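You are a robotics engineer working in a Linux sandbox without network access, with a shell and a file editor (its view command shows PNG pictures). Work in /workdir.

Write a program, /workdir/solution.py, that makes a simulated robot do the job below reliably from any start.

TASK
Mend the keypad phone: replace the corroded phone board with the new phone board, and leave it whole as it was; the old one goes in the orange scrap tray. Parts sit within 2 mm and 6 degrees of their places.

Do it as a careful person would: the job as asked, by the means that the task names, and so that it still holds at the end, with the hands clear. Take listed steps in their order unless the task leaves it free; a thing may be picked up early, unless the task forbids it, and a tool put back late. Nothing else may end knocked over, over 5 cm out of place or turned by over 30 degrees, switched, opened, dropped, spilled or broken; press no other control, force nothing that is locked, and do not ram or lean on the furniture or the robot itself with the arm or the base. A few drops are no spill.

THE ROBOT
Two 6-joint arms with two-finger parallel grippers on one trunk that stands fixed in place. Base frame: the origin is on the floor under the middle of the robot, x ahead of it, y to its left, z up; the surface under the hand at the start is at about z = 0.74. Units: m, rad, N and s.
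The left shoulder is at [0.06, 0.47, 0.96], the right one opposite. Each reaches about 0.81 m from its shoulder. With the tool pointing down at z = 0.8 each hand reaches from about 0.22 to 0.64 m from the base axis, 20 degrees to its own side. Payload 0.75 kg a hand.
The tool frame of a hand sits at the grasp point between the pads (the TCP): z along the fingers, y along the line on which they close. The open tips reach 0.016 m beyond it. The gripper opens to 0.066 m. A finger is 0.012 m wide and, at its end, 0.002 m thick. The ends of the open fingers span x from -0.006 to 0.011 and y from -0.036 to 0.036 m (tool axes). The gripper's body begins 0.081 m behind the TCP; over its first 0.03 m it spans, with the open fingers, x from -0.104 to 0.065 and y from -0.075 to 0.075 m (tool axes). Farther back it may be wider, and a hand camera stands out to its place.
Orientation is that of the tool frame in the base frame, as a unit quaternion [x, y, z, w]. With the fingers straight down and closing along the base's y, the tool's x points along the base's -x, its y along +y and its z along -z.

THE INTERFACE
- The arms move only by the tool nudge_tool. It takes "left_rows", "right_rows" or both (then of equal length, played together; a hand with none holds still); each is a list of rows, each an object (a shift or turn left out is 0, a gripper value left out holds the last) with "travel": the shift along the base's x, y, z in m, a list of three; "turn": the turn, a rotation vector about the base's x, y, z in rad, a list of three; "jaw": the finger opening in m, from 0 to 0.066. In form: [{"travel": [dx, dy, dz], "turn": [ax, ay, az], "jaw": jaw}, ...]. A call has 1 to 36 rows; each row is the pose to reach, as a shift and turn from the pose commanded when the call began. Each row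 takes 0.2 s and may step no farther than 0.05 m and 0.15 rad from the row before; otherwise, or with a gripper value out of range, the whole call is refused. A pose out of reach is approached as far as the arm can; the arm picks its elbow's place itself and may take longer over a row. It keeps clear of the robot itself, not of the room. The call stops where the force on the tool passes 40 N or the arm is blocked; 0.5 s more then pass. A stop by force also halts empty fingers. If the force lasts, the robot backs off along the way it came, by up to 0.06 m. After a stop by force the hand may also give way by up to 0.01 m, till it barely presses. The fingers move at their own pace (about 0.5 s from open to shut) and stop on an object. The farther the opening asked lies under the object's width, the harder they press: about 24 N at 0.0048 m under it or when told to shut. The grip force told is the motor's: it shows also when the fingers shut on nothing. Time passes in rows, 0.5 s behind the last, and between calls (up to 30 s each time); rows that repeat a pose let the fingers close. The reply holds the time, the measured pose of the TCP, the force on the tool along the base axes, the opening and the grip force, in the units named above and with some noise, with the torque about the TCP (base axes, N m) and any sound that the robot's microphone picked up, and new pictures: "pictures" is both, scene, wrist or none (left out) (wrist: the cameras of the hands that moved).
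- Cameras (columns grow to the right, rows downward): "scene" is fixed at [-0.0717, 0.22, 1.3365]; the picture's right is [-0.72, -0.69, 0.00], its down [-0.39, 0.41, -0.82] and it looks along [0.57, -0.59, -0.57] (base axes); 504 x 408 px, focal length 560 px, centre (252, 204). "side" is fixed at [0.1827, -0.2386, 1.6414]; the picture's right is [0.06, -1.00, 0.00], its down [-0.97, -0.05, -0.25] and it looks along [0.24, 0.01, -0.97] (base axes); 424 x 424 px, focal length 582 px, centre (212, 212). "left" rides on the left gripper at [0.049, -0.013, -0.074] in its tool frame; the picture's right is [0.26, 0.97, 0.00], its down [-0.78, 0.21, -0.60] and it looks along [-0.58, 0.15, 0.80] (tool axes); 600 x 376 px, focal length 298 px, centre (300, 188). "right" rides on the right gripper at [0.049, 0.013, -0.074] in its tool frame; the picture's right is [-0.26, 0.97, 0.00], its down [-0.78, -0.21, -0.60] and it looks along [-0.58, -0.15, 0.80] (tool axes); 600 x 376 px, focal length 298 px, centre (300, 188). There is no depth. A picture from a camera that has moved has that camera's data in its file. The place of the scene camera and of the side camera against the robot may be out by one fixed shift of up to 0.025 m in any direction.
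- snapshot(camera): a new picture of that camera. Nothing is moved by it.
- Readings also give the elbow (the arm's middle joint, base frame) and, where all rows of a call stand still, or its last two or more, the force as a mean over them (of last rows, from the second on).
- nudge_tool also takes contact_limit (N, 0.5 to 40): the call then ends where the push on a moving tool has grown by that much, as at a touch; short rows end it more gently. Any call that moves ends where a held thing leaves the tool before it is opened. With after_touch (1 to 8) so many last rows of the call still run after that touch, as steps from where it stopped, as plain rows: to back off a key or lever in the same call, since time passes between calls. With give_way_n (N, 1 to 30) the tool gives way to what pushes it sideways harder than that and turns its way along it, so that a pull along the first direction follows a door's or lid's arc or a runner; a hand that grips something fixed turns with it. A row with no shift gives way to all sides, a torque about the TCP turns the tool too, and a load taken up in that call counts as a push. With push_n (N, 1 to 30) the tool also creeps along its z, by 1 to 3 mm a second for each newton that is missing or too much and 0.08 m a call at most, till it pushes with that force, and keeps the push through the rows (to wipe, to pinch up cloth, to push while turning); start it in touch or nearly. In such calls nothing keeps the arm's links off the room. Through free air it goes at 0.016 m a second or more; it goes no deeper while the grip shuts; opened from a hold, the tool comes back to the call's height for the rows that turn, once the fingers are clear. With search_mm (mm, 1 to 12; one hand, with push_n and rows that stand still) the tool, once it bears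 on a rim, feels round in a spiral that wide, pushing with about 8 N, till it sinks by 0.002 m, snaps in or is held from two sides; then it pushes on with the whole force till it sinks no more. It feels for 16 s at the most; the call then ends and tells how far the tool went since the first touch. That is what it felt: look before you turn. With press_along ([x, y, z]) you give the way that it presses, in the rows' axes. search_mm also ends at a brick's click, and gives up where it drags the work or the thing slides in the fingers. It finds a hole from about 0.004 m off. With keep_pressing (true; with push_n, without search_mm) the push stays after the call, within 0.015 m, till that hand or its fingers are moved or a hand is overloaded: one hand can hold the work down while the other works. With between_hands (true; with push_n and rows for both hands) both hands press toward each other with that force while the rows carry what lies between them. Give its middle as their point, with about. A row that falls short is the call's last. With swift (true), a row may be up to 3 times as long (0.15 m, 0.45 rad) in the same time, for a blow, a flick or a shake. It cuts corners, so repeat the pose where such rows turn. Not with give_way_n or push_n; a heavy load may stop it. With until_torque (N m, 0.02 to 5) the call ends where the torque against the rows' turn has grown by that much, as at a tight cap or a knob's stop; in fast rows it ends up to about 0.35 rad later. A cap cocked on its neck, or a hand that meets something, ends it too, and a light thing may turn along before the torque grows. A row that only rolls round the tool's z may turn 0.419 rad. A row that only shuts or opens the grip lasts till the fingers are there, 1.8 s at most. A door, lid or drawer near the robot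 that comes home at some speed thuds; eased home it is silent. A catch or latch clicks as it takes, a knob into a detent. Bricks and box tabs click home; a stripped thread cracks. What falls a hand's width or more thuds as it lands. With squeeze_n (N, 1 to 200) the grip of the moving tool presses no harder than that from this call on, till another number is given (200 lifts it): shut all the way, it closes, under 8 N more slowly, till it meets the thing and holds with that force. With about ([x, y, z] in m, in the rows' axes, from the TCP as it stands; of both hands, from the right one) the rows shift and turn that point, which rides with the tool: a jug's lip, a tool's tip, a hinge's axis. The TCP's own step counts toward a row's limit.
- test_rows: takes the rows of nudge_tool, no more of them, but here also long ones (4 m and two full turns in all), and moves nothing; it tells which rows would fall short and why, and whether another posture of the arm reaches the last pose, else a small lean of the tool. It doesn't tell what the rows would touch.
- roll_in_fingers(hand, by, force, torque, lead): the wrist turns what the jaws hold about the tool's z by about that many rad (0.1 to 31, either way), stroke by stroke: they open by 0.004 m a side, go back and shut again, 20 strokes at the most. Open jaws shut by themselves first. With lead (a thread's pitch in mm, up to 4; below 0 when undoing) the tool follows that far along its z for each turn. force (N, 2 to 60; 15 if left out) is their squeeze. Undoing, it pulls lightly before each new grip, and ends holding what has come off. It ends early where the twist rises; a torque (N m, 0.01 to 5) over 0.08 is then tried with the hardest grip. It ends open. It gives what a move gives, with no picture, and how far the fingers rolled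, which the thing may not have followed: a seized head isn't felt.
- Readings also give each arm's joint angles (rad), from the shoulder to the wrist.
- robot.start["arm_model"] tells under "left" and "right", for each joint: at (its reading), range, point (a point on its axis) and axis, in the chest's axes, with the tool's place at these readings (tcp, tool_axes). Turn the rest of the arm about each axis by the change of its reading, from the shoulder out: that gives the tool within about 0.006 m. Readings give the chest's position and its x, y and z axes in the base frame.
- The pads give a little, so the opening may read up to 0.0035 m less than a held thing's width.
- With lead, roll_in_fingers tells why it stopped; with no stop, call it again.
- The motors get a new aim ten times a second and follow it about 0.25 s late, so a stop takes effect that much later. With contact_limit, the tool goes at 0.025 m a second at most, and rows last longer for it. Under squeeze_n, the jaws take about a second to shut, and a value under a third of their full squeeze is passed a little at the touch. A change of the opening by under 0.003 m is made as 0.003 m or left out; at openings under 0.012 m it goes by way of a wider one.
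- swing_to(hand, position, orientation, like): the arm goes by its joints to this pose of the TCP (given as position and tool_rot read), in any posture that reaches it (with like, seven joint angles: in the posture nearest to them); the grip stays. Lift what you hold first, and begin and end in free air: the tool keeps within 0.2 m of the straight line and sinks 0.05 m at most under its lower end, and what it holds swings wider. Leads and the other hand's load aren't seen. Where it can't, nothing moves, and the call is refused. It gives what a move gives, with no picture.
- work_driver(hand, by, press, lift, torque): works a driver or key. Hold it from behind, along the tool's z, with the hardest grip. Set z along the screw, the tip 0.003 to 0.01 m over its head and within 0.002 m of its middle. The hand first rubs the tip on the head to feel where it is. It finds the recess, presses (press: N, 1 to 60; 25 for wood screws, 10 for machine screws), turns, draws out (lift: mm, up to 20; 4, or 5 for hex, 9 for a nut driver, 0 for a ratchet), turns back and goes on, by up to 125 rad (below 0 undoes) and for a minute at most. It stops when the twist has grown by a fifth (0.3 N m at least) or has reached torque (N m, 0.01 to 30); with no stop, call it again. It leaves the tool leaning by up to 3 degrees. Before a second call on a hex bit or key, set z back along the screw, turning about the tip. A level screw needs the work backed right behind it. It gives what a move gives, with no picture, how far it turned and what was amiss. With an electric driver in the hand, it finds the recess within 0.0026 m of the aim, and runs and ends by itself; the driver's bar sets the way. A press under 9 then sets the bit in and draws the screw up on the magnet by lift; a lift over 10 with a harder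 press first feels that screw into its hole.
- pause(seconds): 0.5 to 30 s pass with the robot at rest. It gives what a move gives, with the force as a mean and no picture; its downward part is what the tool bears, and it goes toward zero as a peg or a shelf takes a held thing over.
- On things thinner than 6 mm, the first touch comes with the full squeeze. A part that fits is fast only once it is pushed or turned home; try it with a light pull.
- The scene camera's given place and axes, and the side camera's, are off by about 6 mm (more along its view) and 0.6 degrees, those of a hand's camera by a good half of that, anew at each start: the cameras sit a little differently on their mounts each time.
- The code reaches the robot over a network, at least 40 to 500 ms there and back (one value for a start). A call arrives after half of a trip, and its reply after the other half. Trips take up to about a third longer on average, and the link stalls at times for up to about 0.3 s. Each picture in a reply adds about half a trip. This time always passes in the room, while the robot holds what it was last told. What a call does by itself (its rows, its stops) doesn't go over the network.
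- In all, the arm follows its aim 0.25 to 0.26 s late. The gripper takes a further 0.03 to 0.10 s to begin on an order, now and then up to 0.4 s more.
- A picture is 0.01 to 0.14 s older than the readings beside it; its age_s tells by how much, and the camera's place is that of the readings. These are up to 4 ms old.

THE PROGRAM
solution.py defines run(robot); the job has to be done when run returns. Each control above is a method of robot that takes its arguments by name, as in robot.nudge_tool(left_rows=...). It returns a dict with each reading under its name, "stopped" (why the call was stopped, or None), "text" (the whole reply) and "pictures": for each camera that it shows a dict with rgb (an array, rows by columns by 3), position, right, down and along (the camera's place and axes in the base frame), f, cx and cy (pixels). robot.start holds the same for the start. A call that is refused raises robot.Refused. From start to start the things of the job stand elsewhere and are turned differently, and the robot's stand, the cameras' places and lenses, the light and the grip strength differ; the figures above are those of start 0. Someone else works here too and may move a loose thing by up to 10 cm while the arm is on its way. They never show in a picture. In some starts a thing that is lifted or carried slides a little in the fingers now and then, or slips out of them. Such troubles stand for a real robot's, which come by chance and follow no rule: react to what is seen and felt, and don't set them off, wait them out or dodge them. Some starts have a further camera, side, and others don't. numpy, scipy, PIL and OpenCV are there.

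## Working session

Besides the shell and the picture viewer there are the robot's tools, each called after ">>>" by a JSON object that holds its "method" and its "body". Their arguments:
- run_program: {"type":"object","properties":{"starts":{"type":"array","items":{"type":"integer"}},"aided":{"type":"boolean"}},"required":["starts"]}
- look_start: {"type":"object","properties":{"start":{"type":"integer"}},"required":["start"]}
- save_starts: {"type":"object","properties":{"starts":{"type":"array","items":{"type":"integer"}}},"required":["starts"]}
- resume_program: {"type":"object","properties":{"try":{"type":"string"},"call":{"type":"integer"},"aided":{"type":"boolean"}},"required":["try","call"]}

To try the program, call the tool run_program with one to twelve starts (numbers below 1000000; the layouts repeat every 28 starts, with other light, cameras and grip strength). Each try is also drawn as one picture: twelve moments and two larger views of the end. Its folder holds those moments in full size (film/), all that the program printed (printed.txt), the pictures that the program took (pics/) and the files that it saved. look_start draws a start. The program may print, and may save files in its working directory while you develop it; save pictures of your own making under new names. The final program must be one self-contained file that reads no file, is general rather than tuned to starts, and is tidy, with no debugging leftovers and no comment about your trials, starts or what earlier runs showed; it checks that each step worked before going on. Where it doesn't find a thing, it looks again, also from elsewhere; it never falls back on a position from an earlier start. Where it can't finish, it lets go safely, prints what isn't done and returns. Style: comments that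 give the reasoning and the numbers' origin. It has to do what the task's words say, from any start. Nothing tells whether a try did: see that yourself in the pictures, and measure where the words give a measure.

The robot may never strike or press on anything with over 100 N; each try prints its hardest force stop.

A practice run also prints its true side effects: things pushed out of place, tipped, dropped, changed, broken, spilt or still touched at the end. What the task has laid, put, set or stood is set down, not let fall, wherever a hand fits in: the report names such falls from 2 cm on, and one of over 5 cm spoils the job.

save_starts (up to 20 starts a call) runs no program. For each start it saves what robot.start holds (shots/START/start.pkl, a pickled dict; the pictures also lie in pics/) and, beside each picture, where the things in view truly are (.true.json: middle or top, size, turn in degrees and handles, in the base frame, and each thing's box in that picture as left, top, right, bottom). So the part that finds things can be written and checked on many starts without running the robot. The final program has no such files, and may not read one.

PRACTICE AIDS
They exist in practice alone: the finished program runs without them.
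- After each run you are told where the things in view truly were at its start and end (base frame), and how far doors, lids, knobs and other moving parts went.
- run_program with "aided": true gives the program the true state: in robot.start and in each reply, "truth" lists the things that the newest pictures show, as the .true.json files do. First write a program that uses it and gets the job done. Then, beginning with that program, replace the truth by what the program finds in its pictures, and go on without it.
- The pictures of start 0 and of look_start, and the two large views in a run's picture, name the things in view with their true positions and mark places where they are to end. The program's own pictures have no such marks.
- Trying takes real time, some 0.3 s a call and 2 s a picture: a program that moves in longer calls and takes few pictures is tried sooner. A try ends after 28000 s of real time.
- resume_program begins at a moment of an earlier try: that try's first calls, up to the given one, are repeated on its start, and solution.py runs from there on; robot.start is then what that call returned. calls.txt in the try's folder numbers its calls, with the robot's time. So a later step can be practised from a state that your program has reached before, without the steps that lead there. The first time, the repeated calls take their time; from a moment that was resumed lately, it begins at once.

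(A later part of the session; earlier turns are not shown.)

>>> {"method": "run_program", "body": {"starts": [170,171,172,173,174,175,176,177,178,179,180,181]}}

```text
start 170: the program ran to its end; ended at 767 s after 622 calls; force stops 0; side effects: none; picture: runs/069_start170/film.png
truly, at the start (base frame, m): new phone board middle [0.442, -0.144, 0.755], turned -87.0 degrees; small phone screen middle [0.467, -0.245, 0.782], turned -90.0 degrees; black keypad middle [0.418, -0.245, 0.783], turned -90.0 degrees; red front cover middle [0.445, -0.245, 0.78], turned -90.0 degrees; scrap top [0.457, -0.056, 0.744], turned -80.0 degrees; woofer middle [0.315, 0.105, 0.756], turned -90.0 degrees; green parts rest middle [0.43, -0.425, 0.746], turned -90.0 degrees; grey parts rest middle [0.43, -0.35, 0.746], turned -90.0 degrees; woofer middle [0.405, 0.105, 0.756], turned -90.0 degrees; orange scrap tray middle [0.457, -0.056, 0.751], turned -80.0 degrees; blue board rest middle [0.441, -0.144, 0.746], turned -87.0 degrees; phone holder middle [0.445, -0.245, 0.762], turned -90.0 degrees; phone leaflet middle [0.619, -0.243, 0.887], turned -89.0 degrees; tweeter middle [0.49, 0.105, 0.752], turned -90.0 degrees; grey front panel middle [0.405, 0.197, 0.748], turned -90.0 degrees; brown speaker cabinet middle [0.405, 0.3, 0.771], turned -90.0 degrees
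truly, at the end (base frame, m): new phone board middle [0.447, -0.245, 0.779], turned -90.0 degrees; small phone screen middle [0.468, -0.244, 0.782], turned -90.0 degrees; black keypad middle [0.418, -0.245, 0.783], turned -91.0 degrees; red front cover middle [0.445, -0.245, 0.78], turned -90.0 degrees; corroded phone board middle [0.458, -0.053, 0.747], turned -80.0 degrees; scrap top [0.457, -0.054, 0.744], turned -80.0 degrees; phone holder middle [0.445, -0.245, 0.762], turned -90.0 degrees; phone leaflet middle [0.619, -0.243, 0.887], turned -89.0 degrees; blue board rest middle [0.441, -0.144, 0.746], turned -87.0 degrees; grey parts rest middle [0.43, -0.35, 0.746], turned -90.0 degrees; green parts rest middle [0.43, -0.425, 0.746], turned -90.0 degrees; orange scrap tray middle [0.457, -0.054, 0.751], turned -80.0 degrees; woofer middle [0.315, 0.105, 0.756], turned -90.0 degrees; brown speaker cabinet middle [0.405, 0.3, 0.771], turned -90.0 degrees; grey front panel middle [0.405, 0.197, 0.748], turned -90.0 degrees; woofer middle [0.405, 0.105, 0.756], turned -90.0 degrees
a move was stopped in row 5 (right hand): the held thing left the tool; the commanded pose
the keypad has slipped out of the fingers
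The phone is mended and the old board is in the tray.
calls 622 pics 104 608s

start 171: the program ran to its end; ended at 857 s after 580 calls; force stops 0; side effects: none; picture: runs/069_start171/film.png
truly, at the start (base frame, m): new phone board middle [0.466, -0.139, 0.755], turned -79.0 degrees; small phone screen middle [0.517, -0.245, 0.782], turned -90.0 degrees; black keypad middle [0.468, -0.245, 0.783], turned -90.0 degrees; red front cover middle [0.495, -0.245, 0.78], turned -90.0 degrees; scrap top [0.495, -0.05, 0.744], turned -90.0 degrees; woofer middle [0.365, 0.105, 0.756], turned -90.0 degrees; woofer middle [0.455, 0.105, 0.756], turned -90.0 degrees; orange scrap tray middle [0.495, -0.05, 0.751], turned -90.0 degrees; blue board rest middle [0.465, -0.14, 0.746], turned -79.0 degrees; green parts rest middle [0.48, -0.425, 0.746], turned -90.0 degrees; tweeter middle [0.54, 0.105, 0.752], turned -90.0 degrees; grey parts rest middle [0.48, -0.35, 0.746], turned -90.0 degrees; grey front panel middle [0.455, 0.197, 0.748], turned -90.0 degrees; phone holder middle [0.495, -0.245, 0.762], turned -90.0 degrees; brown speaker cabinet middle [0.455, 0.3, 0.771], turned -90.0 degrees; phone leaflet middle [0.679, -0.238, 0.887], turned -92.0 degrees
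truly, at the end (base frame, m): new phone board middle [0.497, -0.245, 0.779], turned -90.0 degrees; small phone screen middle [0.518, -0.245, 0.782], turned -90.0 degrees; black keypad middle [0.468, -0.245, 0.783], turned -90.0 degrees; red front cover middle [0.495, -0.245, 0.78], turned -90.0 degrees; corroded phone board middle [0.5, -0.055, 0.747], turned -89.0 degrees; scrap top [0.494, -0.054, 0.744], turned -90.0 degrees; phone holder middle [0.495, -0.245, 0.762], turned -90.0 degrees; phone leaflet middle [0.679, -0.238, 0.887], turned -92.0 degrees; grey parts rest middle [0.48, -0.35, 0.746], turned -90.0 degrees; blue board rest middle [0.465, -0.14, 0.746], turned -79.0 degrees; green parts rest middle [0.48, -0.425, 0.746], turned -90.0 degrees; orange scrap tray middle [0.494, -0.054, 0.751], turned -90.0 degrees; woofer middle [0.365, 0.105, 0.756], turned -90.0 degrees; brown speaker cabinet middle [0.455, 0.3, 0.771], turned -90.0 degrees; grey front panel middle [0.455, 0.197, 0.748], turned -90.0 degrees; woofer middle [0.455, 0.105, 0.756], turned -90.0 degrees
The phone is mended and the old board is in the tray.
calls 580 pics 102 661s

start 172: the program ran to its end; ended at 757 s after 562 calls; force stops 0; side effects: none; picture: runs/069_start172/film.png
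truly, at the start (base frame, m): new phone board middle [0.418, -0.128, 0.755], turned -92.0 degrees; small phone screen middle [0.467, -0.245, 0.782], turned -90.0 degrees; black keypad middle [0.418, -0.245, 0.783], turned -90.0 degrees; red front cover middle [0.445, -0.245, 0.78], turned -90.0 degrees; scrap top [0.445, -0.05, 0.744], turned -90.0 degrees; woofer middle [0.315, 0.105, 0.756], turned -90.0 degrees; woofer middle [0.405, 0.105, 0.756], turned -90.0 degrees; orange scrap tray middle [0.445, -0.05, 0.751], turned -90.0 degrees; tweeter middle [0.49, 0.105, 0.752], turned -90.0 degrees; blue board rest middle [0.417, -0.128, 0.746], turned -92.0 degrees; grey front panel middle [0.405, 0.197, 0.748], turned -90.0 degrees; green parts rest middle [0.43, -0.425, 0.746], turned -90.0 degrees; grey parts rest middle [0.43, -0.35, 0.746], turned -90.0 degrees; phone holder middle [0.445, -0.245, 0.762], turned -90.0 degrees; brown speaker cabinet middle [0.405, 0.3, 0.771], turned -90.0 degrees; phone leaflet middle [0.61, -0.217, 0.887], turned -90.0 degrees
truly, at the end (base frame, m): new phone board middle [0.447, -0.245, 0.779], turned -90.0 degrees; small phone screen middle [0.467, -0.244, 0.782], turned -90.0 degrees; black keypad middle [0.417, -0.245, 0.783], turned -90.0 degrees; red front cover middle [0.445, -0.245, 0.78], turned -90.0 degrees; corroded phone board middle [0.445, -0.049, 0.747], turned -89.0 degrees; scrap top [0.445, -0.049, 0.744], turned -90.0 degrees; phone holder middle [0.445, -0.245, 0.762], turned -90.0 degrees; phone leaflet middle [0.61, -0.217, 0.887], turned -90.0 degrees; grey parts rest middle [0.43, -0.35, 0.746], turned -90.0 degrees; blue board rest middle [0.417, -0.128, 0.746], turned -92.0 degrees; green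 parts rest middle [0.43, -0.425, 0.746], turned -90.0 degrees; orange scrap tray middle [0.445, -0.049, 0.751], turned -90.0 degrees; woofer middle [0.315, 0.105, 0.756], turned -90.0 degrees; brown speaker cabinet middle [0.405, 0.3, 0.771], turned -90.0 degrees; grey front panel middle [0.405, 0.197, 0.748], turned -90.0 degrees; woofer middle [0.405, 0.105, 0.756], turned -90.0 degrees
the earpiece is not seen under the fingers
The phone is mended and the old board is in the tray.
calls 562 pics 104 601s

start 173: the program ran to its end; ended at 755 s after 550 calls; force stops 0; side effects: none; picture: runs/069_start173/film.png
truly, at the start (base frame, m): new phone board middle [0.414, -0.143, 0.755], turned -90.0 degrees; small phone screen middle [0.467, -0.245, 0.782], turned -90.0 degrees; black keypad middle [0.418, -0.245, 0.783], turned -90.0 degrees; red front cover middle [0.445, -0.245, 0.78], turned -90.0 degrees; scrap top [0.445, -0.05, 0.744], turned -90.0 degrees; woofer middle [0.315, 0.105, 0.756], turned -90.0 degrees; woofer middle [0.405, 0.105, 0.756], turned -90.0 degrees; orange scrap tray middle [0.445, -0.05, 0.751], turned -90.0 degrees; blue board rest middle [0.413, -0.143, 0.746], turned -90.0 degrees; grey parts rest middle [0.43, -0.35, 0.746], turned -90.0 degrees; phone holder middle [0.445, -0.245, 0.762], turned -90.0 degrees; green parts rest middle [0.43, -0.425, 0.746], turned -90.0 degrees; tweeter middle [0.49, 0.105, 0.752], turned -90.0 degrees; grey front panel middle [0.405, 0.197, 0.748], turned -90.0 degrees; phone leaflet middle [0.624, -0.252, 0.887], turned -89.0 degrees; brown speaker cabinet middle [0.405, 0.3, 0.771], turned -90.0 degrees
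truly, at the end (base frame, m): new phone board middle [0.446, -0.245, 0.779], turned -90.0 degrees; small phone screen middle [0.467, -0.245, 0.782], turned -90.0 degrees; black keypad middle [0.417, -0.245, 0.783], turned -90.0 degrees; red front cover middle [0.445, -0.245, 0.78], turned -90.0 degrees; corroded phone board middle [0.446, -0.052, 0.747], turned -89.0 degrees; scrap top [0.445, -0.05, 0.744], turned -90.0 degrees; phone holder middle [0.445, -0.245, 0.762], turned -90.0 degrees; phone leaflet middle [0.624, -0.252, 0.887], turned -89.0 degrees; blue board rest middle [0.413, -0.143, 0.746], turned -90.0 degrees; grey parts rest middle [0.43, -0.35, 0.746], turned -90.0 degrees; green parts rest middle [0.43, -0.425, 0.746], turned -90.0 degrees; orange scrap tray middle [0.445, -0.05, 0.751], turned -90.0 degrees; woofer middle [0.315, 0.105, 0.756], turned -90.0 degrees; brown speaker cabinet middle [0.405, 0.3, 0.771], turned -90.0 degrees; grey front panel middle [0.405, 0.197, 0.748], turned -90.0 degrees; woofer middle [0.405, 0.105, 0.756], turned -90.0 degrees
The phone is mended and the old board is in the tray.
calls 550 pics 99 568s

start 174: the program ran to its end; ended at 598 s after 503 calls; force stops 0; side effects: none; picture: runs/069_start174/film.png
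truly, at the start (base frame, m): new phone board middle [0.435, -0.133, 0.755], turned -94.0 degrees; small phone screen middle [0.467, -0.245, 0.782], turned -90.0 degrees; black keypad middle [0.418, -0.245, 0.783], turned -90.0 degrees; red front cover middle [0.445, -0.245, 0.78], turned -90.0 degrees; scrap top [0.445, -0.05, 0.744], turned -90.0 degrees; woofer middle [0.315, 0.105, 0.756], turned -90.0 degrees; green parts rest middle [0.43, -0.425, 0.746], turned -90.0 degrees; grey parts rest middle [0.43, -0.35, 0.746], turned -90.0 degrees; woofer middle [0.405, 0.105, 0.756], turned -90.0 degrees; phone leaflet middle [0.624, -0.25, 0.887], turned -87.0 degrees; phone holder middle [0.445, -0.245, 0.762], turned -90.0 degrees; orange scrap tray middle [0.445, -0.05, 0.751], turned -90.0 degrees; grey front panel middle [0.405, 0.197, 0.748], turned -90.0 degrees; tweeter middle [0.49, 0.105, 0.752], turned -90.0 degrees; blue board rest middle [0.434, -0.133, 0.746], turned -94.0 degrees; brown speaker cabinet middle [0.405, 0.3, 0.771], turned -90.0 degrees
truly, at the end (base frame, m): new phone board middle [0.446, -0.245, 0.779], turned -90.0 degrees; small phone screen middle [0.467, -0.244, 0.782], turned -90.0 degrees; black keypad middle [0.417, -0.246, 0.783], turned -90.0 degrees; red front cover middle [0.445, -0.245, 0.78], turned -90.0 degrees; corroded phone board middle [0.445, -0.051, 0.747], turned -89.0 degrees; scrap top [0.445, -0.05, 0.744], turned -90.0 degrees; phone holder middle [0.445, -0.245, 0.762], turned -90.0 degrees; phone leaflet middle [0.624, -0.25, 0.887], turned -87.0 degrees; grey parts rest middle [0.43, -0.35, 0.746], turned -90.0 degrees; blue board rest middle [0.434, -0.133, 0.746], turned -94.0 degrees; green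 parts rest middle [0.43, -0.425, 0.746], turned -90.0 degrees; orange scrap tray middle [0.445, -0.05, 0.751], turned -90.0 degrees; woofer middle [0.315, 0.105, 0.756], turned -90.0 degrees; brown speaker cabinet middle [0.405, 0.3, 0.771], turned -90.0 degrees; grey front panel middle [0.405, 0.197, 0.748], turned -90.0 degrees; woofer middle [0.405, 0.105, 0.756], turned -90.0 degrees
The phone is mended and the old board is in the tray.
calls 503 pics 93 463s

start 175: the program ran to its end; ended at 866 s after 675 calls; force stops 0; side effects: none; picture: runs/069_start175/film.png
truly, at the start (base frame, m): new phone board middle [0.473, -0.141, 0.755], turned -100.0 degrees; small phone screen middle [0.467, -0.245, 0.782], turned -90.0 degrees; black keypad middle [0.418, -0.245, 0.783], turned -90.0 degrees; red front cover middle [0.445, -0.245, 0.78], turned -90.0 degrees; scrap top [0.445, -0.05, 0.744], turned -90.0 degrees; woofer middle [0.315, 0.105, 0.756], turned -90.0 degrees; orange scrap tray middle [0.445, -0.05, 0.751], turned -90.0 degrees; woofer middle [0.405, 0.105, 0.756], turned -90.0 degrees; grey parts rest middle [0.43, -0.35, 0.746], turned -90.0 degrees; phone holder middle [0.445, -0.245, 0.762], turned -90.0 degrees; blue board rest middle [0.472, -0.14, 0.746], turned -100.0 degrees; green parts rest middle [0.43, -0.425, 0.746], turned -90.0 degrees; tweeter middle [0.49, 0.105, 0.752], turned -90.0 degrees; phone leaflet middle [0.626, -0.303, 0.887], turned -89.0 degrees; grey front panel middle [0.405, 0.197, 0.748], turned -90.0 degrees; brown speaker cabinet middle [0.405, 0.3, 0.771], turned -90.0 degrees
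truly, at the end (base frame, m): new phone board middle [0.447, -0.245, 0.779], turned -90.0 degrees; small phone screen middle [0.468, -0.245, 0.782], turned -90.0 degrees; black keypad middle [0.418, -0.245, 0.783], turned -90.0 degrees; red front cover middle [0.445, -0.245, 0.78], turned -90.0 degrees; corroded phone board middle [0.447, -0.047, 0.747], turned -89.0 degrees; scrap top [0.445, -0.047, 0.744], turned -90.0 degrees; phone holder middle [0.445, -0.245, 0.762], turned -90.0 degrees; grey parts rest middle [0.43, -0.35, 0.746], turned -90.0 degrees; blue board rest middle [0.472, -0.14, 0.746], turned -100.0 degrees; phone leaflet middle [0.626, -0.303, 0.887], turned -89.0 degrees; green parts rest middle [0.43, -0.425, 0.746], turned -90.0 degrees; orange scrap tray middle [0.445, -0.047, 0.751], turned -90.0 degrees; woofer middle [0.315, 0.105, 0.756], turned -90.0 degrees; brown speaker cabinet middle [0.405, 0.3, 0.771], turned -90.0 degrees; grey front panel middle [0.405, 0.197, 0.748], turned -90.0 degrees; woofer middle [0.405, 0.105, 0.756], turned -90.0 degrees
a move was stopped in row 7 (right hand): the held thing left the tool; the commanded pose
the keypad has slipped out of the fingers
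The phone is mended and the old board is in the tray.
calls 675 pics 118 674s

start 176: the program ran to its end; ended at 880 s after 610 calls; force stops 0; side effects: none; picture: runs/069_start176/film.png
truly, at the start (base frame, m): new phone board middle [0.468, -0.137, 0.755], turned -93.0 degrees; small phone screen middle [0.467, -0.245, 0.782], turned -90.0 degrees; black keypad middle [0.418, -0.245, 0.783], turned -90.0 degrees; red front cover middle [0.445, -0.245, 0.78], turned -90.0 degrees; scrap top [0.445, -0.05, 0.744], turned -90.0 degrees; woofer middle [0.315, 0.105, 0.756], turned -90.0 degrees; woofer middle [0.405, 0.105, 0.756], turned -90.0 degrees; orange scrap tray middle [0.445, -0.05, 0.751], turned -90.0 degrees; tweeter middle [0.49, 0.105, 0.752], turned -90.0 degrees; blue board rest middle [0.467, -0.137, 0.746], turned -93.0 degrees; grey parts rest middle [0.43, -0.35, 0.746], turned -90.0 degrees; grey front panel middle [0.405, 0.197, 0.748], turned -90.0 degrees; green parts rest middle [0.43, -0.425, 0.746], turned -90.0 degrees; phone holder middle [0.445, -0.245, 0.762], turned -90.0 degrees; phone leaflet middle [0.626, -0.247, 0.887], turned -91.0 degrees; brown speaker cabinet middle [0.405, 0.3, 0.771], turned -90.0 degrees
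truly, at the end (base frame, m): new phone board middle [0.446, -0.245, 0.779], turned -90.0 degrees; small phone screen middle [0.467, -0.246, 0.782], turned -90.0 degrees; black keypad middle [0.418, -0.245, 0.783], turned -90.0 degrees; red front cover middle [0.445, -0.245, 0.78], turned -90.0 degrees; corroded phone board middle [0.446, -0.051, 0.747], turned -90.0 degrees; scrap top [0.445, -0.052, 0.744], turned -90.0 degrees; phone holder middle [0.445, -0.245, 0.762], turned -90.0 degrees; phone leaflet middle [0.626, -0.247, 0.887], turned -91.0 degrees; grey parts rest middle [0.43, -0.35, 0.746], turned -90.0 degrees; blue board rest middle [0.467, -0.137, 0.746], turned -93.0 degrees; green parts rest middle [0.43, -0.425, 0.746], turned -90.0 degrees; orange scrap tray middle [0.445, -0.052, 0.751], turned -90.0 degrees; woofer middle [0.315, 0.105, 0.756], turned -90.0 degrees; brown speaker cabinet middle [0.405, 0.3, 0.771], turned -90.0 degrees; grey front panel middle [0.405, 0.197, 0.748], turned -90.0 degrees; woofer middle [0.405, 0.105, 0.756], turned -90.0 degrees
The phone is mended and the old board is in the tray.
calls 610 pics 101 686s

start 177: the program ran to its end; ended at 892 s after 591 calls; force stops 0; side effects: none; picture: runs/069_start177/film.png
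truly, at the start (base frame, m): new phone board middle [0.436, -0.146, 0.755], turned -90.0 degrees; small phone screen middle [0.467, -0.245, 0.782], turned -90.0 degrees; black keypad middle [0.418, -0.245, 0.783], turned -90.0 degrees; red front cover middle [0.445, -0.245, 0.78], turned -90.0 degrees; scrap top [0.445, -0.05, 0.744], turned -90.0 degrees; woofer middle [0.315, 0.105, 0.756], turned -90.0 degrees; grey parts rest middle [0.43, -0.35, 0.746], turned -90.0 degrees; green parts rest middle [0.43, -0.425, 0.746], turned -90.0 degrees; woofer middle [0.405, 0.105, 0.756], turned -90.0 degrees; phone holder middle [0.445, -0.245, 0.762], turned -90.0 degrees; orange scrap tray middle [0.445, -0.05, 0.751], turned -90.0 degrees; grey front panel middle [0.405, 0.197, 0.748], turned -90.0 degrees; tweeter middle [0.49, 0.105, 0.752], turned -90.0 degrees; blue board rest middle [0.435, -0.146, 0.746], turned -90.0 degrees; phone leaflet middle [0.633, -0.274, 0.887], turned -91.0 degrees; brown speaker cabinet middle [0.405, 0.3, 0.771], turned -90.0 degrees
truly, at the end (base frame, m): new phone board middle [0.447, -0.245, 0.779], turned -90.0 degrees; small phone screen middle [0.467, -0.245, 0.782], turned -90.0 degrees; black keypad middle [0.417, -0.245, 0.783], turned -90.0 degrees; red front cover middle [0.445, -0.245, 0.78], turned -90.0 degrees; corroded phone board middle [0.447, -0.051, 0.747], turned -90.0 degrees; scrap top [0.445, -0.05, 0.744], turned -90.0 degrees; phone holder middle [0.445, -0.245, 0.762], turned -90.0 degrees; blue board rest middle [0.435, -0.146, 0.746], turned -90.0 degrees; grey parts rest middle [0.43, -0.35, 0.746], turned -90.0 degrees; phone leaflet middle [0.633, -0.274, 0.887], turned -91.0 degrees; green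 parts rest middle [0.43, -0.425, 0.746], turned -90.0 degrees; orange scrap tray middle [0.445, -0.05, 0.751], turned -90.0 degrees; woofer middle [0.315, 0.105, 0.756], turned -90.0 degrees; brown speaker cabinet middle [0.405, 0.3, 0.771], turned -90.0 degrees; grey front panel middle [0.405, 0.197, 0.748], turned -90.0 degrees; woofer middle [0.405, 0.105, 0.756], turned -90.0 degrees
The phone is mended and the old board is in the tray.
calls 591 pics 106 680s

start 178: the program ran to its end; ended at 929 s after 815 calls; force stops 0; side effects: none; picture: runs/069_start178/film.png
truly, at the start (base frame, m): new phone board middle [0.385, -0.134, 0.755], turned -84.0 degrees; small phone screen middle [0.467, -0.245, 0.782], turned -90.0 degrees; black keypad middle [0.418, -0.245, 0.783], turned -90.0 degrees; red front cover middle [0.445, -0.245, 0.78], turned -90.0 degrees; scrap top [0.445, -0.05, 0.744], turned -90.0 degrees; woofer middle [0.315, 0.105, 0.756], turned -90.0 degrees; blue board rest middle [0.384, -0.134, 0.746], turned -84.0 degrees; orange scrap tray middle [0.445, -0.05, 0.751], turned -90.0 degrees; woofer middle [0.405, 0.105, 0.756], turned -90.0 degrees; green parts rest middle [0.43, -0.425, 0.746], turned -90.0 degrees; grey parts rest middle [0.43, -0.35, 0.746], turned -90.0 degrees; tweeter middle [0.49, 0.105, 0.752], turned -90.0 degrees; phone holder middle [0.445, -0.245, 0.762], turned -90.0 degrees; grey front panel middle [0.405, 0.197, 0.748], turned -90.0 degrees; phone leaflet middle [0.613, -0.194, 0.887], turned -89.0 degrees; brown speaker cabinet middle [0.405, 0.3, 0.771], turned -90.0 degrees
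truly, at the end (base frame, m): new phone board middle [0.446, -0.244, 0.779], turned -89.0 degrees; small phone screen middle [0.467, -0.244, 0.782], turned -89.0 degrees; black keypad middle [0.418, -0.245, 0.783], turned -89.0 degrees; red front cover middle [0.445, -0.245, 0.78], turned -90.0 degrees; corroded phone board middle [0.447, -0.049, 0.747], turned -90.0 degrees; scrap top [0.445, -0.05, 0.744], turned -90.0 degrees; phone holder middle [0.445, -0.245, 0.762], turned -90.0 degrees; phone leaflet middle [0.613, -0.194, 0.887], turned -89.0 degrees; grey parts rest middle [0.43, -0.35, 0.746], turned -90.0 degrees; blue board rest middle [0.384, -0.134, 0.746], turned -84.0 degrees; green parts rest middle [0.43, -0.425, 0.746], turned -90.0 degrees; orange scrap tray middle [0.445, -0.05, 0.751], turned -90.0 degrees; woofer middle [0.315, 0.105, 0.756], turned -90.0 degrees; brown speaker cabinet middle [0.405, 0.3, 0.771], turned -90.0 degrees; grey front panel middle [0.405, 0.197, 0.748], turned -90.0 degrees; woofer middle [0.405, 0.105, 0.756], turned -90.0 degrees
not in its seat: keypad
the front cover does not snap home
The phone is mended and the old board is in the tray.
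calls 815 pics 150 792s

start 179: the program ran to its end; ended at 786 s after 589 calls; force stops 0; side effects: none; picture: runs/069_start179/film.png
truly, at the start (base frame, m): new phone board middle [0.488, -0.155, 0.755], turned -95.0 degrees; small phone screen middle [0.467, -0.245, 0.782], turned -90.0 degrees; black keypad middle [0.418, -0.245, 0.783], turned -90.0 degrees; red front cover middle [0.445, -0.245, 0.78], turned -90.0 degrees; scrap top [0.445, -0.05, 0.744], turned -90.0 degrees; orange scrap tray middle [0.445, -0.05, 0.751], turned -90.0 degrees; woofer middle [0.315, 0.105, 0.756], turned -90.0 degrees; woofer middle [0.405, 0.105, 0.756], turned -90.0 degrees; tweeter middle [0.49, 0.105, 0.752], turned -90.0 degrees; blue board rest middle [0.487, -0.154, 0.746], turned -95.0 degrees; green parts rest middle [0.43, -0.425, 0.746], turned -90.0 degrees; grey front panel middle [0.405, 0.197, 0.748], turned -90.0 degrees; grey parts rest middle [0.43, -0.35, 0.746], turned -90.0 degrees; phone holder middle [0.445, -0.245, 0.762], turned -90.0 degrees; phone leaflet middle [0.63, -0.206, 0.887], turned -90.0 degrees; brown speaker cabinet middle [0.405, 0.3, 0.771], turned -90.0 degrees
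truly, at the end (base frame, m): new phone board middle [0.447, -0.245, 0.779], turned -90.0 degrees; small phone screen middle [0.467, -0.245, 0.782], turned -89.0 degrees; black keypad middle [0.418, -0.245, 0.783], turned -90.0 degrees; red front cover middle [0.445, -0.245, 0.78], turned -90.0 degrees; corroded phone board middle [0.446, -0.051, 0.747], turned -90.0 degrees; scrap top [0.445, -0.05, 0.744], turned -90.0 degrees; phone holder middle [0.445, -0.245, 0.762], turned -90.0 degrees; grey parts rest middle [0.43, -0.35, 0.746], turned -90.0 degrees; blue board rest middle [0.487, -0.154, 0.746], turned -95.0 degrees; phone leaflet middle [0.63, -0.206, 0.887], turned -90.0 degrees; green parts rest middle [0.43, -0.425, 0.746], turned -90.0 degrees; orange scrap tray middle [0.445, -0.05, 0.751], turned -90.0 degrees; woofer middle [0.315, 0.105, 0.756], turned -90.0 degrees; brown speaker cabinet middle [0.405, 0.3, 0.771], turned -90.0 degrees; grey front panel middle [0.405, 0.197, 0.748], turned -90.0 degrees; woofer middle [0.405, 0.105, 0.756], turned -90.0 degrees
The phone is mended and the old board is in the tray.
calls 589 pics 102 587s

start 180: the program ran to its end; ended at 731 s after 550 calls; force stops 0; side effects: none; picture: runs/069_start180/film.png
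truly, at the start (base frame, m): new phone board middle [0.425, -0.138, 0.755], turned -78.0 degrees; small phone screen middle [0.467, -0.245, 0.782], turned -90.0 degrees; black keypad middle [0.418, -0.245, 0.783], turned -90.0 degrees; red front cover middle [0.445, -0.245, 0.78], turned -90.0 degrees; scrap top [0.445, -0.05, 0.744], turned -90.0 degrees; woofer middle [0.315, 0.105, 0.756], turned -90.0 degrees; woofer middle [0.405, 0.105, 0.756], turned -90.0 degrees; orange scrap tray middle [0.445, -0.05, 0.751], turned -90.0 degrees; blue board rest middle [0.424, -0.138, 0.746], turned -78.0 degrees; tweeter middle [0.49, 0.105, 0.752], turned -90.0 degrees; grey front panel middle [0.405, 0.197, 0.748], turned -90.0 degrees; phone holder middle [0.445, -0.245, 0.762], turned -90.0 degrees; green parts rest middle [0.43, -0.425, 0.746], turned -90.0 degrees; grey parts rest middle [0.43, -0.35, 0.746], turned -90.0 degrees; phone leaflet middle [0.624, -0.256, 0.887], turned -89.0 degrees; brown speaker cabinet middle [0.405, 0.3, 0.771], turned -90.0 degrees
truly, at the end (base frame, m): new phone board middle [0.447, -0.245, 0.779], turned -90.0 degrees; small phone screen middle [0.467, -0.245, 0.782], turned -90.0 degrees; black keypad middle [0.417, -0.245, 0.783], turned -90.0 degrees; red front cover middle [0.445, -0.245, 0.78], turned -90.0 degrees; corroded phone board middle [0.445, -0.051, 0.747], turned -89.0 degrees; scrap top [0.445, -0.05, 0.744], turned -90.0 degrees; phone holder middle [0.445, -0.245, 0.762], turned -90.0 degrees; phone leaflet middle [0.624, -0.256, 0.887], turned -89.0 degrees; grey parts rest middle [0.43, -0.35, 0.746], turned -90.0 degrees; blue board rest middle [0.424, -0.138, 0.746], turned -78.0 degrees; green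 parts rest middle [0.43, -0.425, 0.746], turned -90.0 degrees; orange scrap tray middle [0.445, -0.05, 0.751], turned -90.0 degrees; woofer middle [0.315, 0.105, 0.756], turned -90.0 degrees; brown speaker cabinet middle [0.405, 0.3, 0.771], turned -90.0 degrees; grey front panel middle [0.405, 0.197, 0.748], turned -90.0 degrees; woofer middle [0.405, 0.105, 0.756], turned -90.0 degrees
The phone is mended and the old board is in the tray.
calls 550 pics 99 582s

start 181: the program ran to its end; ended at 654 s after 516 calls; force stops 0; side effects: none; picture: runs/069_start181/film.png
truly, at the start (base frame, m): new phone board middle [0.395, -0.15, 0.755], turned -87.0 degrees; small phone screen middle [0.467, -0.245, 0.782], turned -90.0 degrees; black keypad middle [0.418, -0.245, 0.783], turned -90.0 degrees; red front cover middle [0.445, -0.245, 0.78], turned -90.0 degrees; scrap top [0.445, -0.05, 0.744], turned -90.0 degrees; orange scrap tray middle [0.445, -0.05, 0.751], turned -90.0 degrees; woofer middle [0.315, 0.105, 0.756], turned -90.0 degrees; woofer middle [0.405, 0.105, 0.756], turned -90.0 degrees; blue board rest middle [0.394, -0.15, 0.746], turned -87.0 degrees; tweeter middle [0.49, 0.105, 0.752], turned -90.0 degrees; grey front panel middle [0.405, 0.197, 0.748], turned -90.0 degrees; phone holder middle [0.445, -0.245, 0.762], turned -90.0 degrees; green parts rest middle [0.43, -0.425, 0.746], turned -90.0 degrees; grey parts rest middle [0.43, -0.35, 0.746], turned -90.0 degrees; brown speaker cabinet middle [0.405, 0.3, 0.771], turned -90.0 degrees; phone leaflet middle [0.626, -0.292, 0.887], turned -90.0 degrees
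truly, at the end (base frame, m): new phone board middle [0.446, -0.245, 0.779], turned -90.0 degrees; small phone screen middle [0.468, -0.245, 0.782], turned -90.0 degrees; black keypad middle [0.417, -0.246, 0.783], turned -90.0 degrees; red front cover middle [0.445, -0.245, 0.78], turned -90.0 degrees; corroded phone board middle [0.447, -0.052, 0.747], turned -90.0 degrees; scrap top [0.445, -0.05, 0.744], turned -90.0 degrees; phone holder middle [0.445, -0.245, 0.762], turned -90.0 degrees; phone leaflet middle [0.626, -0.292, 0.887], turned -90.0 degrees; grey parts rest middle [0.43, -0.35, 0.746], turned -90.0 degrees; blue board rest middle [0.394, -0.15, 0.746], turned -87.0 degrees; green parts rest middle [0.43, -0.425, 0.746], turned -90.0 degrees; orange scrap tray middle [0.445, -0.05, 0.751], turned -90.0 degrees; woofer middle [0.315, 0.105, 0.756], turned -90.0 degrees; brown speaker cabinet middle [0.405, 0.3, 0.771], turned -90.0 degrees; grey front panel middle [0.405, 0.197, 0.748], turned -90.0 degrees; woofer middle [0.405, 0.105, 0.756], turned -90.0 degrees
The phone is mended and the old board is in the tray.
calls 516 pics 96 534s
```

```bash
cd /workdir && awk '/STEP 5 /,0' runs/069_start178/out.txt | grep -E "STEP|OFF|SEATED|slide|PRINT|inspect<|press|!!|deepen" | cut -c1-150 | head -150
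```

```text
STEP 5 new board
  #36 c224 measure<inspect<fit phone 290 0.98  d [0.0 -0.0 0.0|-0.0 0.0 0.0] hand [40.7 -3.9 69.4|0.3 -0.8 -0.2] sd [ 0.0s
  OFF c266 new board [-0.4 -0.4 9.5|-0.2 -0.1 -0.1] b -0.6
  OFF c277 new board [0.9 0.2 6.6|0.3 -0.0 -0.1] b -0.0
    deepen c279 [0.0 0.0 -0.4|0.0 0.0 0.0] b 1.0
    deepen c280 [0.2 0.2 -1.0|0.1 -0.1 -0.0] b 0.8
    deepen c281 [-0.3 -0.1 -0.4|-0.1 0.2 0.0] b 2.9
    deepen c282 [0.0 0.0 0.0|0.0 0.0 0.0] b 5.0
  OFF c283 new board [-0.8 -0.4 0.2|-0.1 -0.1 0.2] b 5.0
  SEATED True held 0.32 new board [-0.8 -0.4 0.2|-0.1 -0.1 0.2]
  #47 c289 measure<inspect<fit phone 269 0.97  d [-0.3 -0.0 0.2|-0.1 -0.1 -0.0] hand [42.2 -1.5 70.5|-0.2 -0.1 0.3] sd [ 0.0s
  #47 c289 inspect<fit new board 312 0.95  d [-0.4 -0.5 -0.0|0.2 -0.2 0.1] hand [47.2 -1.0 33.9|-0.3 0.0 0.1] sd [ 0.1s
  SEATED True free 0.23 new board [-0.4 -0.5 -0.0|0.2 -0.2 0.1]
STEP 6 screen
  OFF c311 screen [-0.1 0.8 6.5|0.1 -0.2 -0.3] b -0.2
  OFF c319 screen [0.9 0.1 3.8|-0.0 -0.1 0.2] b 0.2
    deepen c321 [0.0 -0.1 -0.1|0.0 0.0 0.0] b 2.7
    deepen c322 [0.0 0.1 -0.0|-0.1 0.2 0.1] b 5.1
  OFF c323 screen [-0.2 -0.3 -0.3|-0.3 0.5 0.3] b 5.1
  SEATED True held -0.03 screen [-0.2 -0.3 -0.3|-0.3 0.5 0.3]
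  #57 c329 measure<inspect<fit phone 242 0.97  d [0.1 0.0 0.1|0.2 -0.2 -0.1] hand [38.6 -3.3 69.8|-0.1 -0.1 -0.1] sd [ 0.0s
  #57 c329 inspect<fit new board 251 0.88  d [-0.9 -0.5 -0.3|0.1 -0.2 -0.0] hand [44.2 -2.7 33.4|-0.2 0.1 -0.0] sd [ 0.1s
  #57 c329 inspect<fit screen 156 0.82  d [0.5 0.1 -0.4|0.3 0.1 0.1] hand [17.3 -2.8 29.8|-0.5 0.1 -0.2] sd [ 0.1s
  SEATED True free -0.29 screen [0.5 0.1 -0.4|0.3 0.1 0.1]
STEP 7 earpiece
    deepen c342 [0.0 0.0 -1.5|0.0 0.0 0.0] b 0.2
    deepen c343 [-1.5 -1.4 -1.0|-0.2 0.5 0.0] b -0.5
    deepen c344 [-0.2 0.3 -0.6|-0.1 0.0 0.1] b 4.1
  OFF c363 earpiece [0.1 1.5 6.9|0.2 -0.3 0.2] b 0.5
  OFF c377 earpiece [1.1 0.1 4.3|-0.6 -0.6 0.1] b 0.2
    deepen c379 [0.1 0.0 0.0|0.0 0.0 0.0] b 2.5
    deepen c380 [0.0 0.0 -0.1|0.0 0.0 0.0] b 2.4
    deepen c381 [-0.0 -0.1 -0.3|-0.1 0.1 -0.0] b 5.0
  OFF c382 earpiece [-0.7 -0.3 -1.6|-1.0 0.1 0.2] b 5.0
  SEATED True held -1.43 earpiece [-0.7 -0.3 -1.6|-1.0 0.1 0.2]
  #69 c388 measure<inspect<fit phone 156 0.97  d [0.5 -0.2 0.3|0.1 0.2 0.3] hand [39.1 1.8 69.9|-0.1 -0.0 0.1] sd [ 0.0s
  #69 c388 inspect<fit new board 194 0.96  d [-0.7 -0.0 -0.1|0.1 -0.1 -0.0] hand [44.4 1.8 33.4|-0.1 0.1 0.2] sd [ 0.1s
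  #69 c388 inspect<fit screen 124 0.89  d [-0.1 -0.4 -0.0|-0.2 0.1 0.0] hand [18.1 2.2 29.4|0.1 -0.0 0.1] sd [ 0.1s
  SEATED True free 0.07 screen [-0.1 -0.4 -0.0|-0.2 0.1 0.0]
  #69 c388 inspect<fit earpiece 48 1.00  d [0.1 0.2 0.0|0.0 -0.0 0.0] hand [-10.9 1.7 28.1|-0.1 0.1 0.1] sd [ 0.1s
  SEATED True free 0.00 earpiece [0.1 0.2 0.0|0.0 -0.0 0.0]
STEP 8 keypad
  #70 c394 measure<inspect<fit phone 131 0.88  d [-0.1 0.1 0.6|-0.0 -0.6 0.2] hand [-36.5 2.8 69.6|-0.1 -0.3 -0.1] sd [ 0.0s
  #70 c394 inspect<fit new board 184 0.91  d [-0.2 -0.2 -0.2|0.1 -0.1 -0.2] hand [-31.8 2.8 33.3|-0.2 -0.3 0.2] sd [ 0.1s
  #70 c394 inspect<fit screen 177 0.99  d [-0.6 -0.3 -0.3|0.6 0.0 0.0] hand [-57.5 3.4 29.5|-0.8 -0.3 0.2] sd [ 0.1s
  SEATED True free -0.07 screen [-0.6 -0.3 -0.3|0.6 0.0 0.0]
  #70 c394 inspect<fit earpiece 48 1.00  d [-1.1 0.4 -0.0|-0.0 -0.0 0.2] hand [-85.8 2.8 28.0|-0.2 -0.3 -0.0] sd [ 0.0s
  SEATED True free -0.00 earpiece [-1.1 0.4 -0.0|-0.0 -0.0 0.2]
    deepen c399 [0.0 0.0 -0.1|0.0 0.0 0.0] b 4.5
    slide c400 [ 2.5  -0.01] [1.4 0.6 0.0|-0.1 0.5 0.1] b 3.9
    slide c401 [ 2.5  -0.01] [0.9 0.7 0.0|-0.2 0.3 0.3] b 2.4
  #72 c406 measure<inspect<push_board phone 188 0.80  d [1.9 -0.1 -0.2|0.6 0.1 -0.1] hand [-43.1 0.8 68.8|-0.4 0.1 0.2] sd [ 0.0s
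  #72 c406 inspect<push_board<fit new board 244 0.92  d [-2.2 0.4 -0.1|0.1 -0.1 -0.0] hand [-36.4 0.4 32.5|-0.5 0.2 0.2] sd [ 0.1s
  #72 c406 inspect<push_board<fit screen 188 0.98  d [-0.7 -0.3 0.0|0.3 0.1 -0.3] hand [-62.0 0.6 28.2|-0.8 0.1 0.5] sd [ 0.1s
  SEATED True free 0.16 screen [-0.7 -0.3 0.0|0.3 0.1 -0.3]
  #72 c406 inspect<push_board<fit earpiece 48 1.00  d [-1.0 0.2 -0.0|-0.0 0.0 0.2] hand [-90.6 0.6 27.2|-0.5 0.2 -0.0] sd [ 0.0s
  SEATED True free -0.00 earpiece [-1.0 0.2 -0.0|-0.0 0.0 0.2]
  OFF c436 keypad [0.0 -0.6 9.0|0.2 0.6 -0.2] b -0.3
  OFF c441 keypad [0.2 0.8 5.7|0.3 0.8 0.0] b -0.6
    deepen c443 [0.4 0.0 -2.5|0.0 0.0 0.0] b 0.4
    deepen c444 [-0.1 -0.2 -0.8|-0.1 0.1 0.1] b 2.7
    deepen c445 [0.1 0.0 0.0|0.0 0.0 0.0] b 6.2
  OFF c446 keypad [-1.0 -0.3 0.1|0.2 0.1 0.0] b 6.2
  SEATED True held 0.17 keypad [-1.0 -0.3 0.1|0.2 0.1 0.0]
  #82 c452 measure<inspect<fit phone 164 0.79  d [0.9 -0.0 -0.1|0.0 0.5 0.0] hand [-42.6 -0.1 68.4|-0.4 -0.1 0.1] sd [ 0.0s
  #82 c452 inspect<fit new board 30 0.68  d [-2.4 0.5 -0.1|0.0 0.1 -0.1] hand [-35.7 -0.7 31.9|-0.4 -0.2 0.1] sd [ 0.1s
  #82 c452 inspect<fit screen 191 1.00  d [-1.7 -0.3 0.3|0.4 -0.4 -0.2] hand [-60.1 -0.4 28.0|-0.8 0.2 0.3] sd [ 0.1s
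  SEATED True free 0.55 screen [-1.7 -0.3 0.3|0.4 -0.4 -0.2]
  #82 c452 inspect<fit earpiece 48 1.00  d [-1.4 0.1 -0.0|0.0 -0.0 -0.1] hand [-89.5 -1.0 26.6|-0.4 -0.2 0.3] sd [ 0.0s
  SEATED True free -0.00 earpiece [-1.4 0.1 -0.0|0.0 -0.0 -0.1]
  #82 c452 inspect<fit keypad 293 0.99  d [-2.0 -0.2 0.0|0.8 -0.5 0.0] hand [-8.2 0.4 25.6|-1.2 0.3 0.1] sd [ 0.1s
  SEATED False free 0.58 keypad [-2.0 -0.2 0.0|0.8 -0.5 0.0]
PRINT c452 not in its seat: keypad
  #83 c457 measure<inspect<fit phone 161 0.77  d [0.5 -0.0 0.0|-0.1 0.1 -0.0] hand [-41.7 -0.5 69.3|0.4 0.0 0.1] sd [ 0.0s
  #83 c457 inspect<fit new board 30 0.68  d [-3.2 0.6 0.0|0.0 -0.0 -0.2] hand [-34.0 -1.2 32.8|0.3 0.0 0.3] sd [ 0.1s
  #83 c457 inspect<fit screen 191 1.00  d [-1.5 -0.4 0.2|0.4 -0.4 -0.1] hand [-58.6 -0.6 28.9|-0.1 0.4 0.4] sd [ 0.1s
  SEATED True free 0.45 screen [-1.5 -0.4 0.2|0.4 -0.4 -0.1]
  #83 c457 inspect<fit earpiece 48 1.00  d [-1.3 0.1 -0.0|0.0 -0.0 -0.1] hand [-87.9 -1.4 27.5|0.3 0.0 0.4] sd [ 0.0s
  SEATED True free -0.00 earpiece [-1.3 0.1 -0.0|0.0 -0.0 -0.1]
  #83 c457 inspect<fit keypad 294 0.99  d [-0.6 -0.1 -0.0|0.1 -0.1 0.0] hand [-6.7 0.2 26.5|-0.6 0.6 0.0] sd [ 0.1s
  OFF c489 keypad [-0.3 0.7 8.5|0.4 0.6 0.1] b 1.1
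  OFF c497 keypad [0.7 0.4 5.5|0.4 0.6 0.2] b 0.3
    deepen c499 [0.1 0.2 -1.1|0.0 0.0 0.0] b 1.2
    deepen c500 [-0.2 -0.1 -0.6|-0.1 0.2 0.0] b 4.8
  OFF c501 keypad [-1.4 -0.4 -0.2|0.6 -0.3 0.2] b 4.8
  SEATED False held 0.19 keypad [-1.4 -0.4 -0.2|0.6 -0.3 0.2]
    slide c502 [1.61 0.56] [1.0 0.6 -0.2|-0.1 0.2 0.0] b 1.8
    deepen c503 [0.0 0.0 0.0|0.0 0.0 0.0] b 3.5
    deepen c504 [0.1 0.1 -0.1|0.0 0.0 0.0] b 6.1
  OFF c505 keypad [-0.6 0.1 -0.2|0.6 -0.2 0.1] b 6.1
  SEATED True held 0.09 keypad [-0.6 0.1 -0.2|0.6 -0.2 0.1]
  #94 c511 measure<inspect<fit phone 165 0.81  d [0.3 -0.0 -0.1|-0.1 0.1 0.1] hand [-41.3 -0.8 69.4|-0.2 -0.1 0.2] sd [ 0.0s
  #94 c511 inspect<fit new board 30 0.64 BAD d [-3.1 0.3 -0.1|-0.0 0.1 -0.1] hand [-33.8 -1.2 32.9|-0.2 -0.2 0.3] sd [ 0.1s
  #94 c511 inspect<fit screen 191 1.00  d [-1.7 -0.6 0.1|0.4 -0.6 -0.1] hand [-57.8 -0.8 29.2|-0.6 0.5 0.5] sd [ 0.1s
  SEATED True free 0.49 screen [-1.7 -0.6 0.1|0.4 -0.6 -0.1]
  #94 c511 inspect<fit earpiece 48 1.00  d [-1.6 -0.1 -0.0|0.0 -0.0 -0.3] hand [-87.2 -1.8 27.6|-0.2 -0.1 0.7] sd [ 0.0s
  SEATED True free -0.00 earpiece [-1.6 -0.1 -0.0|0.0 -0.0 -0.3]
  #94 c511 inspect<fit keypad 293 0.99  d [-1.0 0.1 -0.1|0.8 -0.0 -0.0] hand [-7.3 -0.5 26.6|-1.0 -0.1 0.2] sd [ 0.1s
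  SEATED True free 0.17 keypad [-1.0 0.1 -0.1|0.8 -0.0 -0.0]
STEP 9 front cover
  OFF c547 front cover [1.2 -0.2 7.4|0.0 0.0 -0.0] b 0.6
  OFF c561 front cover [1.2 0.1 5.5|0.6 0.0 -0.1] b 0.2
    deepen c563 [0.1 0.0 0.0|0.0 0.0 0.0] b 5.2
  OFF c564 front cover [-0.5 0.2 2.2|0.6 1.9 -0.1] b 5.2
  SEATED False held 4.49 front cover [-0.5 0.2 2.2|0.6 1.9 -0.1]
    slide c565 [ 0.93 -0.43] [0.0 0.1 -0.3|-0.1 0.2 -0.0] b 5.1
  OFF c566 front cover [-0.5 0.3 2.1|0.5 1.5 -0.0] b 5.1
  SEATED False held 3.89 front cover [-0.5 0.3 2.1|0.5 1.5 -0.0]
    slide c567 [ 1.49 -0.9 ] [0.0 0.1 0.0|0.0 0.3 0.0] b 4.0
  OFF c568 front cover [-0.4 0.3 2.2|0.4 1.5 -0.0] b 4.0
  SEATED False held 3.89 front cover [-0.4 0.3 2.2|0.4 1.5 -0.0]
    slide c569 [ 2.   -1.37] [0.0 0.2 0.0|-0.1 0.2 0.1] b 2.5
    deepen c570 [0.0 0.1 0.1|-0.1 0.3 0.1] b 3.5
  OFF c571 front cover [-0.4 0.5 2.2|0.2 1.5 0.2] b 3.5
  SEATED False held 3.87 front cover [-0.4 0.5 2.2|0.2 1.5 0.2]
  OFF c573 front cover [-0.8 0.3 6.7|0.0 1.8 0.2] b -1.7
  OFF c587 front cover [0.6 0.6 5.0|0.2 0.4 -0.0] b 0.3
    deepen c589 [0.1 -0.1 0.0|0.0 0.0 0.0] b 6.6
  OFF c590 front cover [0.4 0.2 2.6|0.1 2.6 -0.5] b 6.6
  SEATED False held 5.27 front cover [0.4 0.2 2.6|0.1 2.6 -0.5]
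    slide c591 [-0.88 -0.33] [0.0 0.0 -0.0|-0.0 -0.1 -0.0] b 11.7
  OFF c592 front cover [0.4 0.2 2.6|0.1 2.7 -0.5] b 11.7
  SEATED False held 5.46 front cover [0.4 0.2 2.6|0.1 2.7 -0.5]
    slide c593 [-1.49 -0.61] [-0.1 0.0 0.0|0.0 0.0 0.0] b 11.5
  OFF c594 front cover [0.4 0.2 2.6|0.2 2.7 -0.5] b 11.5
  SEATED False held 5.57 front cover [0.4 0.2 2.6|0.2 2.7 -0.5]
    slide c595 [-2.13 -0.89] [0.0 0.0 0.0|0.0 0.0 0.0] b 8.8
  OFF c596 front cover [0.4 0.2 2.7|0.2 2.8 -0.6] b 8.8
  SEATED False held 5.60 front cover [0.4 0.2 2.7|0.2 2.8 -0.6]
  OFF c598 front cover [0.3 0.0 7.2|0.1 3.0 -0.6] b -1.1
  OFF c605 front cover [-0.8 0.7 4.5|-0.3 -0.1 0.2] b -0.2
    deepen c607 [-0.6 -1.2 -2.7|-0.3 0.2 -0.4] b 2.1
    deepen c608 [-0.0 -0.0 -0.2|0.3 0.1 0.1] b 4.0
  OFF c609 front cover [-1.5 -0.3 0.9|-0.2 0.2 0.2] b 4.0
  SEATED False held 1.23 front cover [-1.5 -0.3 0.9|-0.2 0.2 0.2]
    slide c610 [1.16 0.49] [0.3 0.3 0.0|-0.1 0.3 -0.0] b 3.4
    deepen c611 [0.1 0.0 -0.1|0.0 0.0 0.0] b 6.9
  OFF c612 front cover [-1.3 -0.1 1.0|-0.2 0.3 0.3] b 6.9
  SEATED True held 1.33 front cover [-1.3 -0.1 1.0|-0.2 0.3 0.3]
  #118 c618 measure<inspect<fit phone 118 0.74  d [0.8 0.4 1.3|0.2 -0.9 0.6] hand [-41.4 1.1 67.3|0.3 0.9 -0.3] sd [ 0.0s
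  #118 c618 inspect<fit front cover 219 1.00  d [-1.5 -0.4 -0.2|0.8 1.1 -0.3] hand [-40.5 1.6 27.1|-0.5 -0.2 -0.0] sd [ 0.1s
  SEATED True free 1.35 front cover [-1.5 -0.4 -0.2|0.8 1.1 -0.3]
STEP 10 front cover
    deepen c627 [0.1 0.0 -0.1|0.0 0.0 0.0] b 5.8
    press c628 [0.0 0.0 -0.0|-0.0 -0.1 -0.0] b 7.5
    press c629 [0.4 0.1 -0.0|0.1 -0.1 -0.0] b 10.4
    press c630 [0.0 0.0 -0.1|0.0 0.0 0.0] b 13.1
    press c631 [0.1 0.2 -0.0|-0.0 -0.1 -0.0] b 14.6
    press c632 [0.1 -0.0 0.0|0.0 0.1 0.0] b 15.7
    press c633 [0.0 0.0 0.0|0.0 0.0 0.0] b 15.3
```

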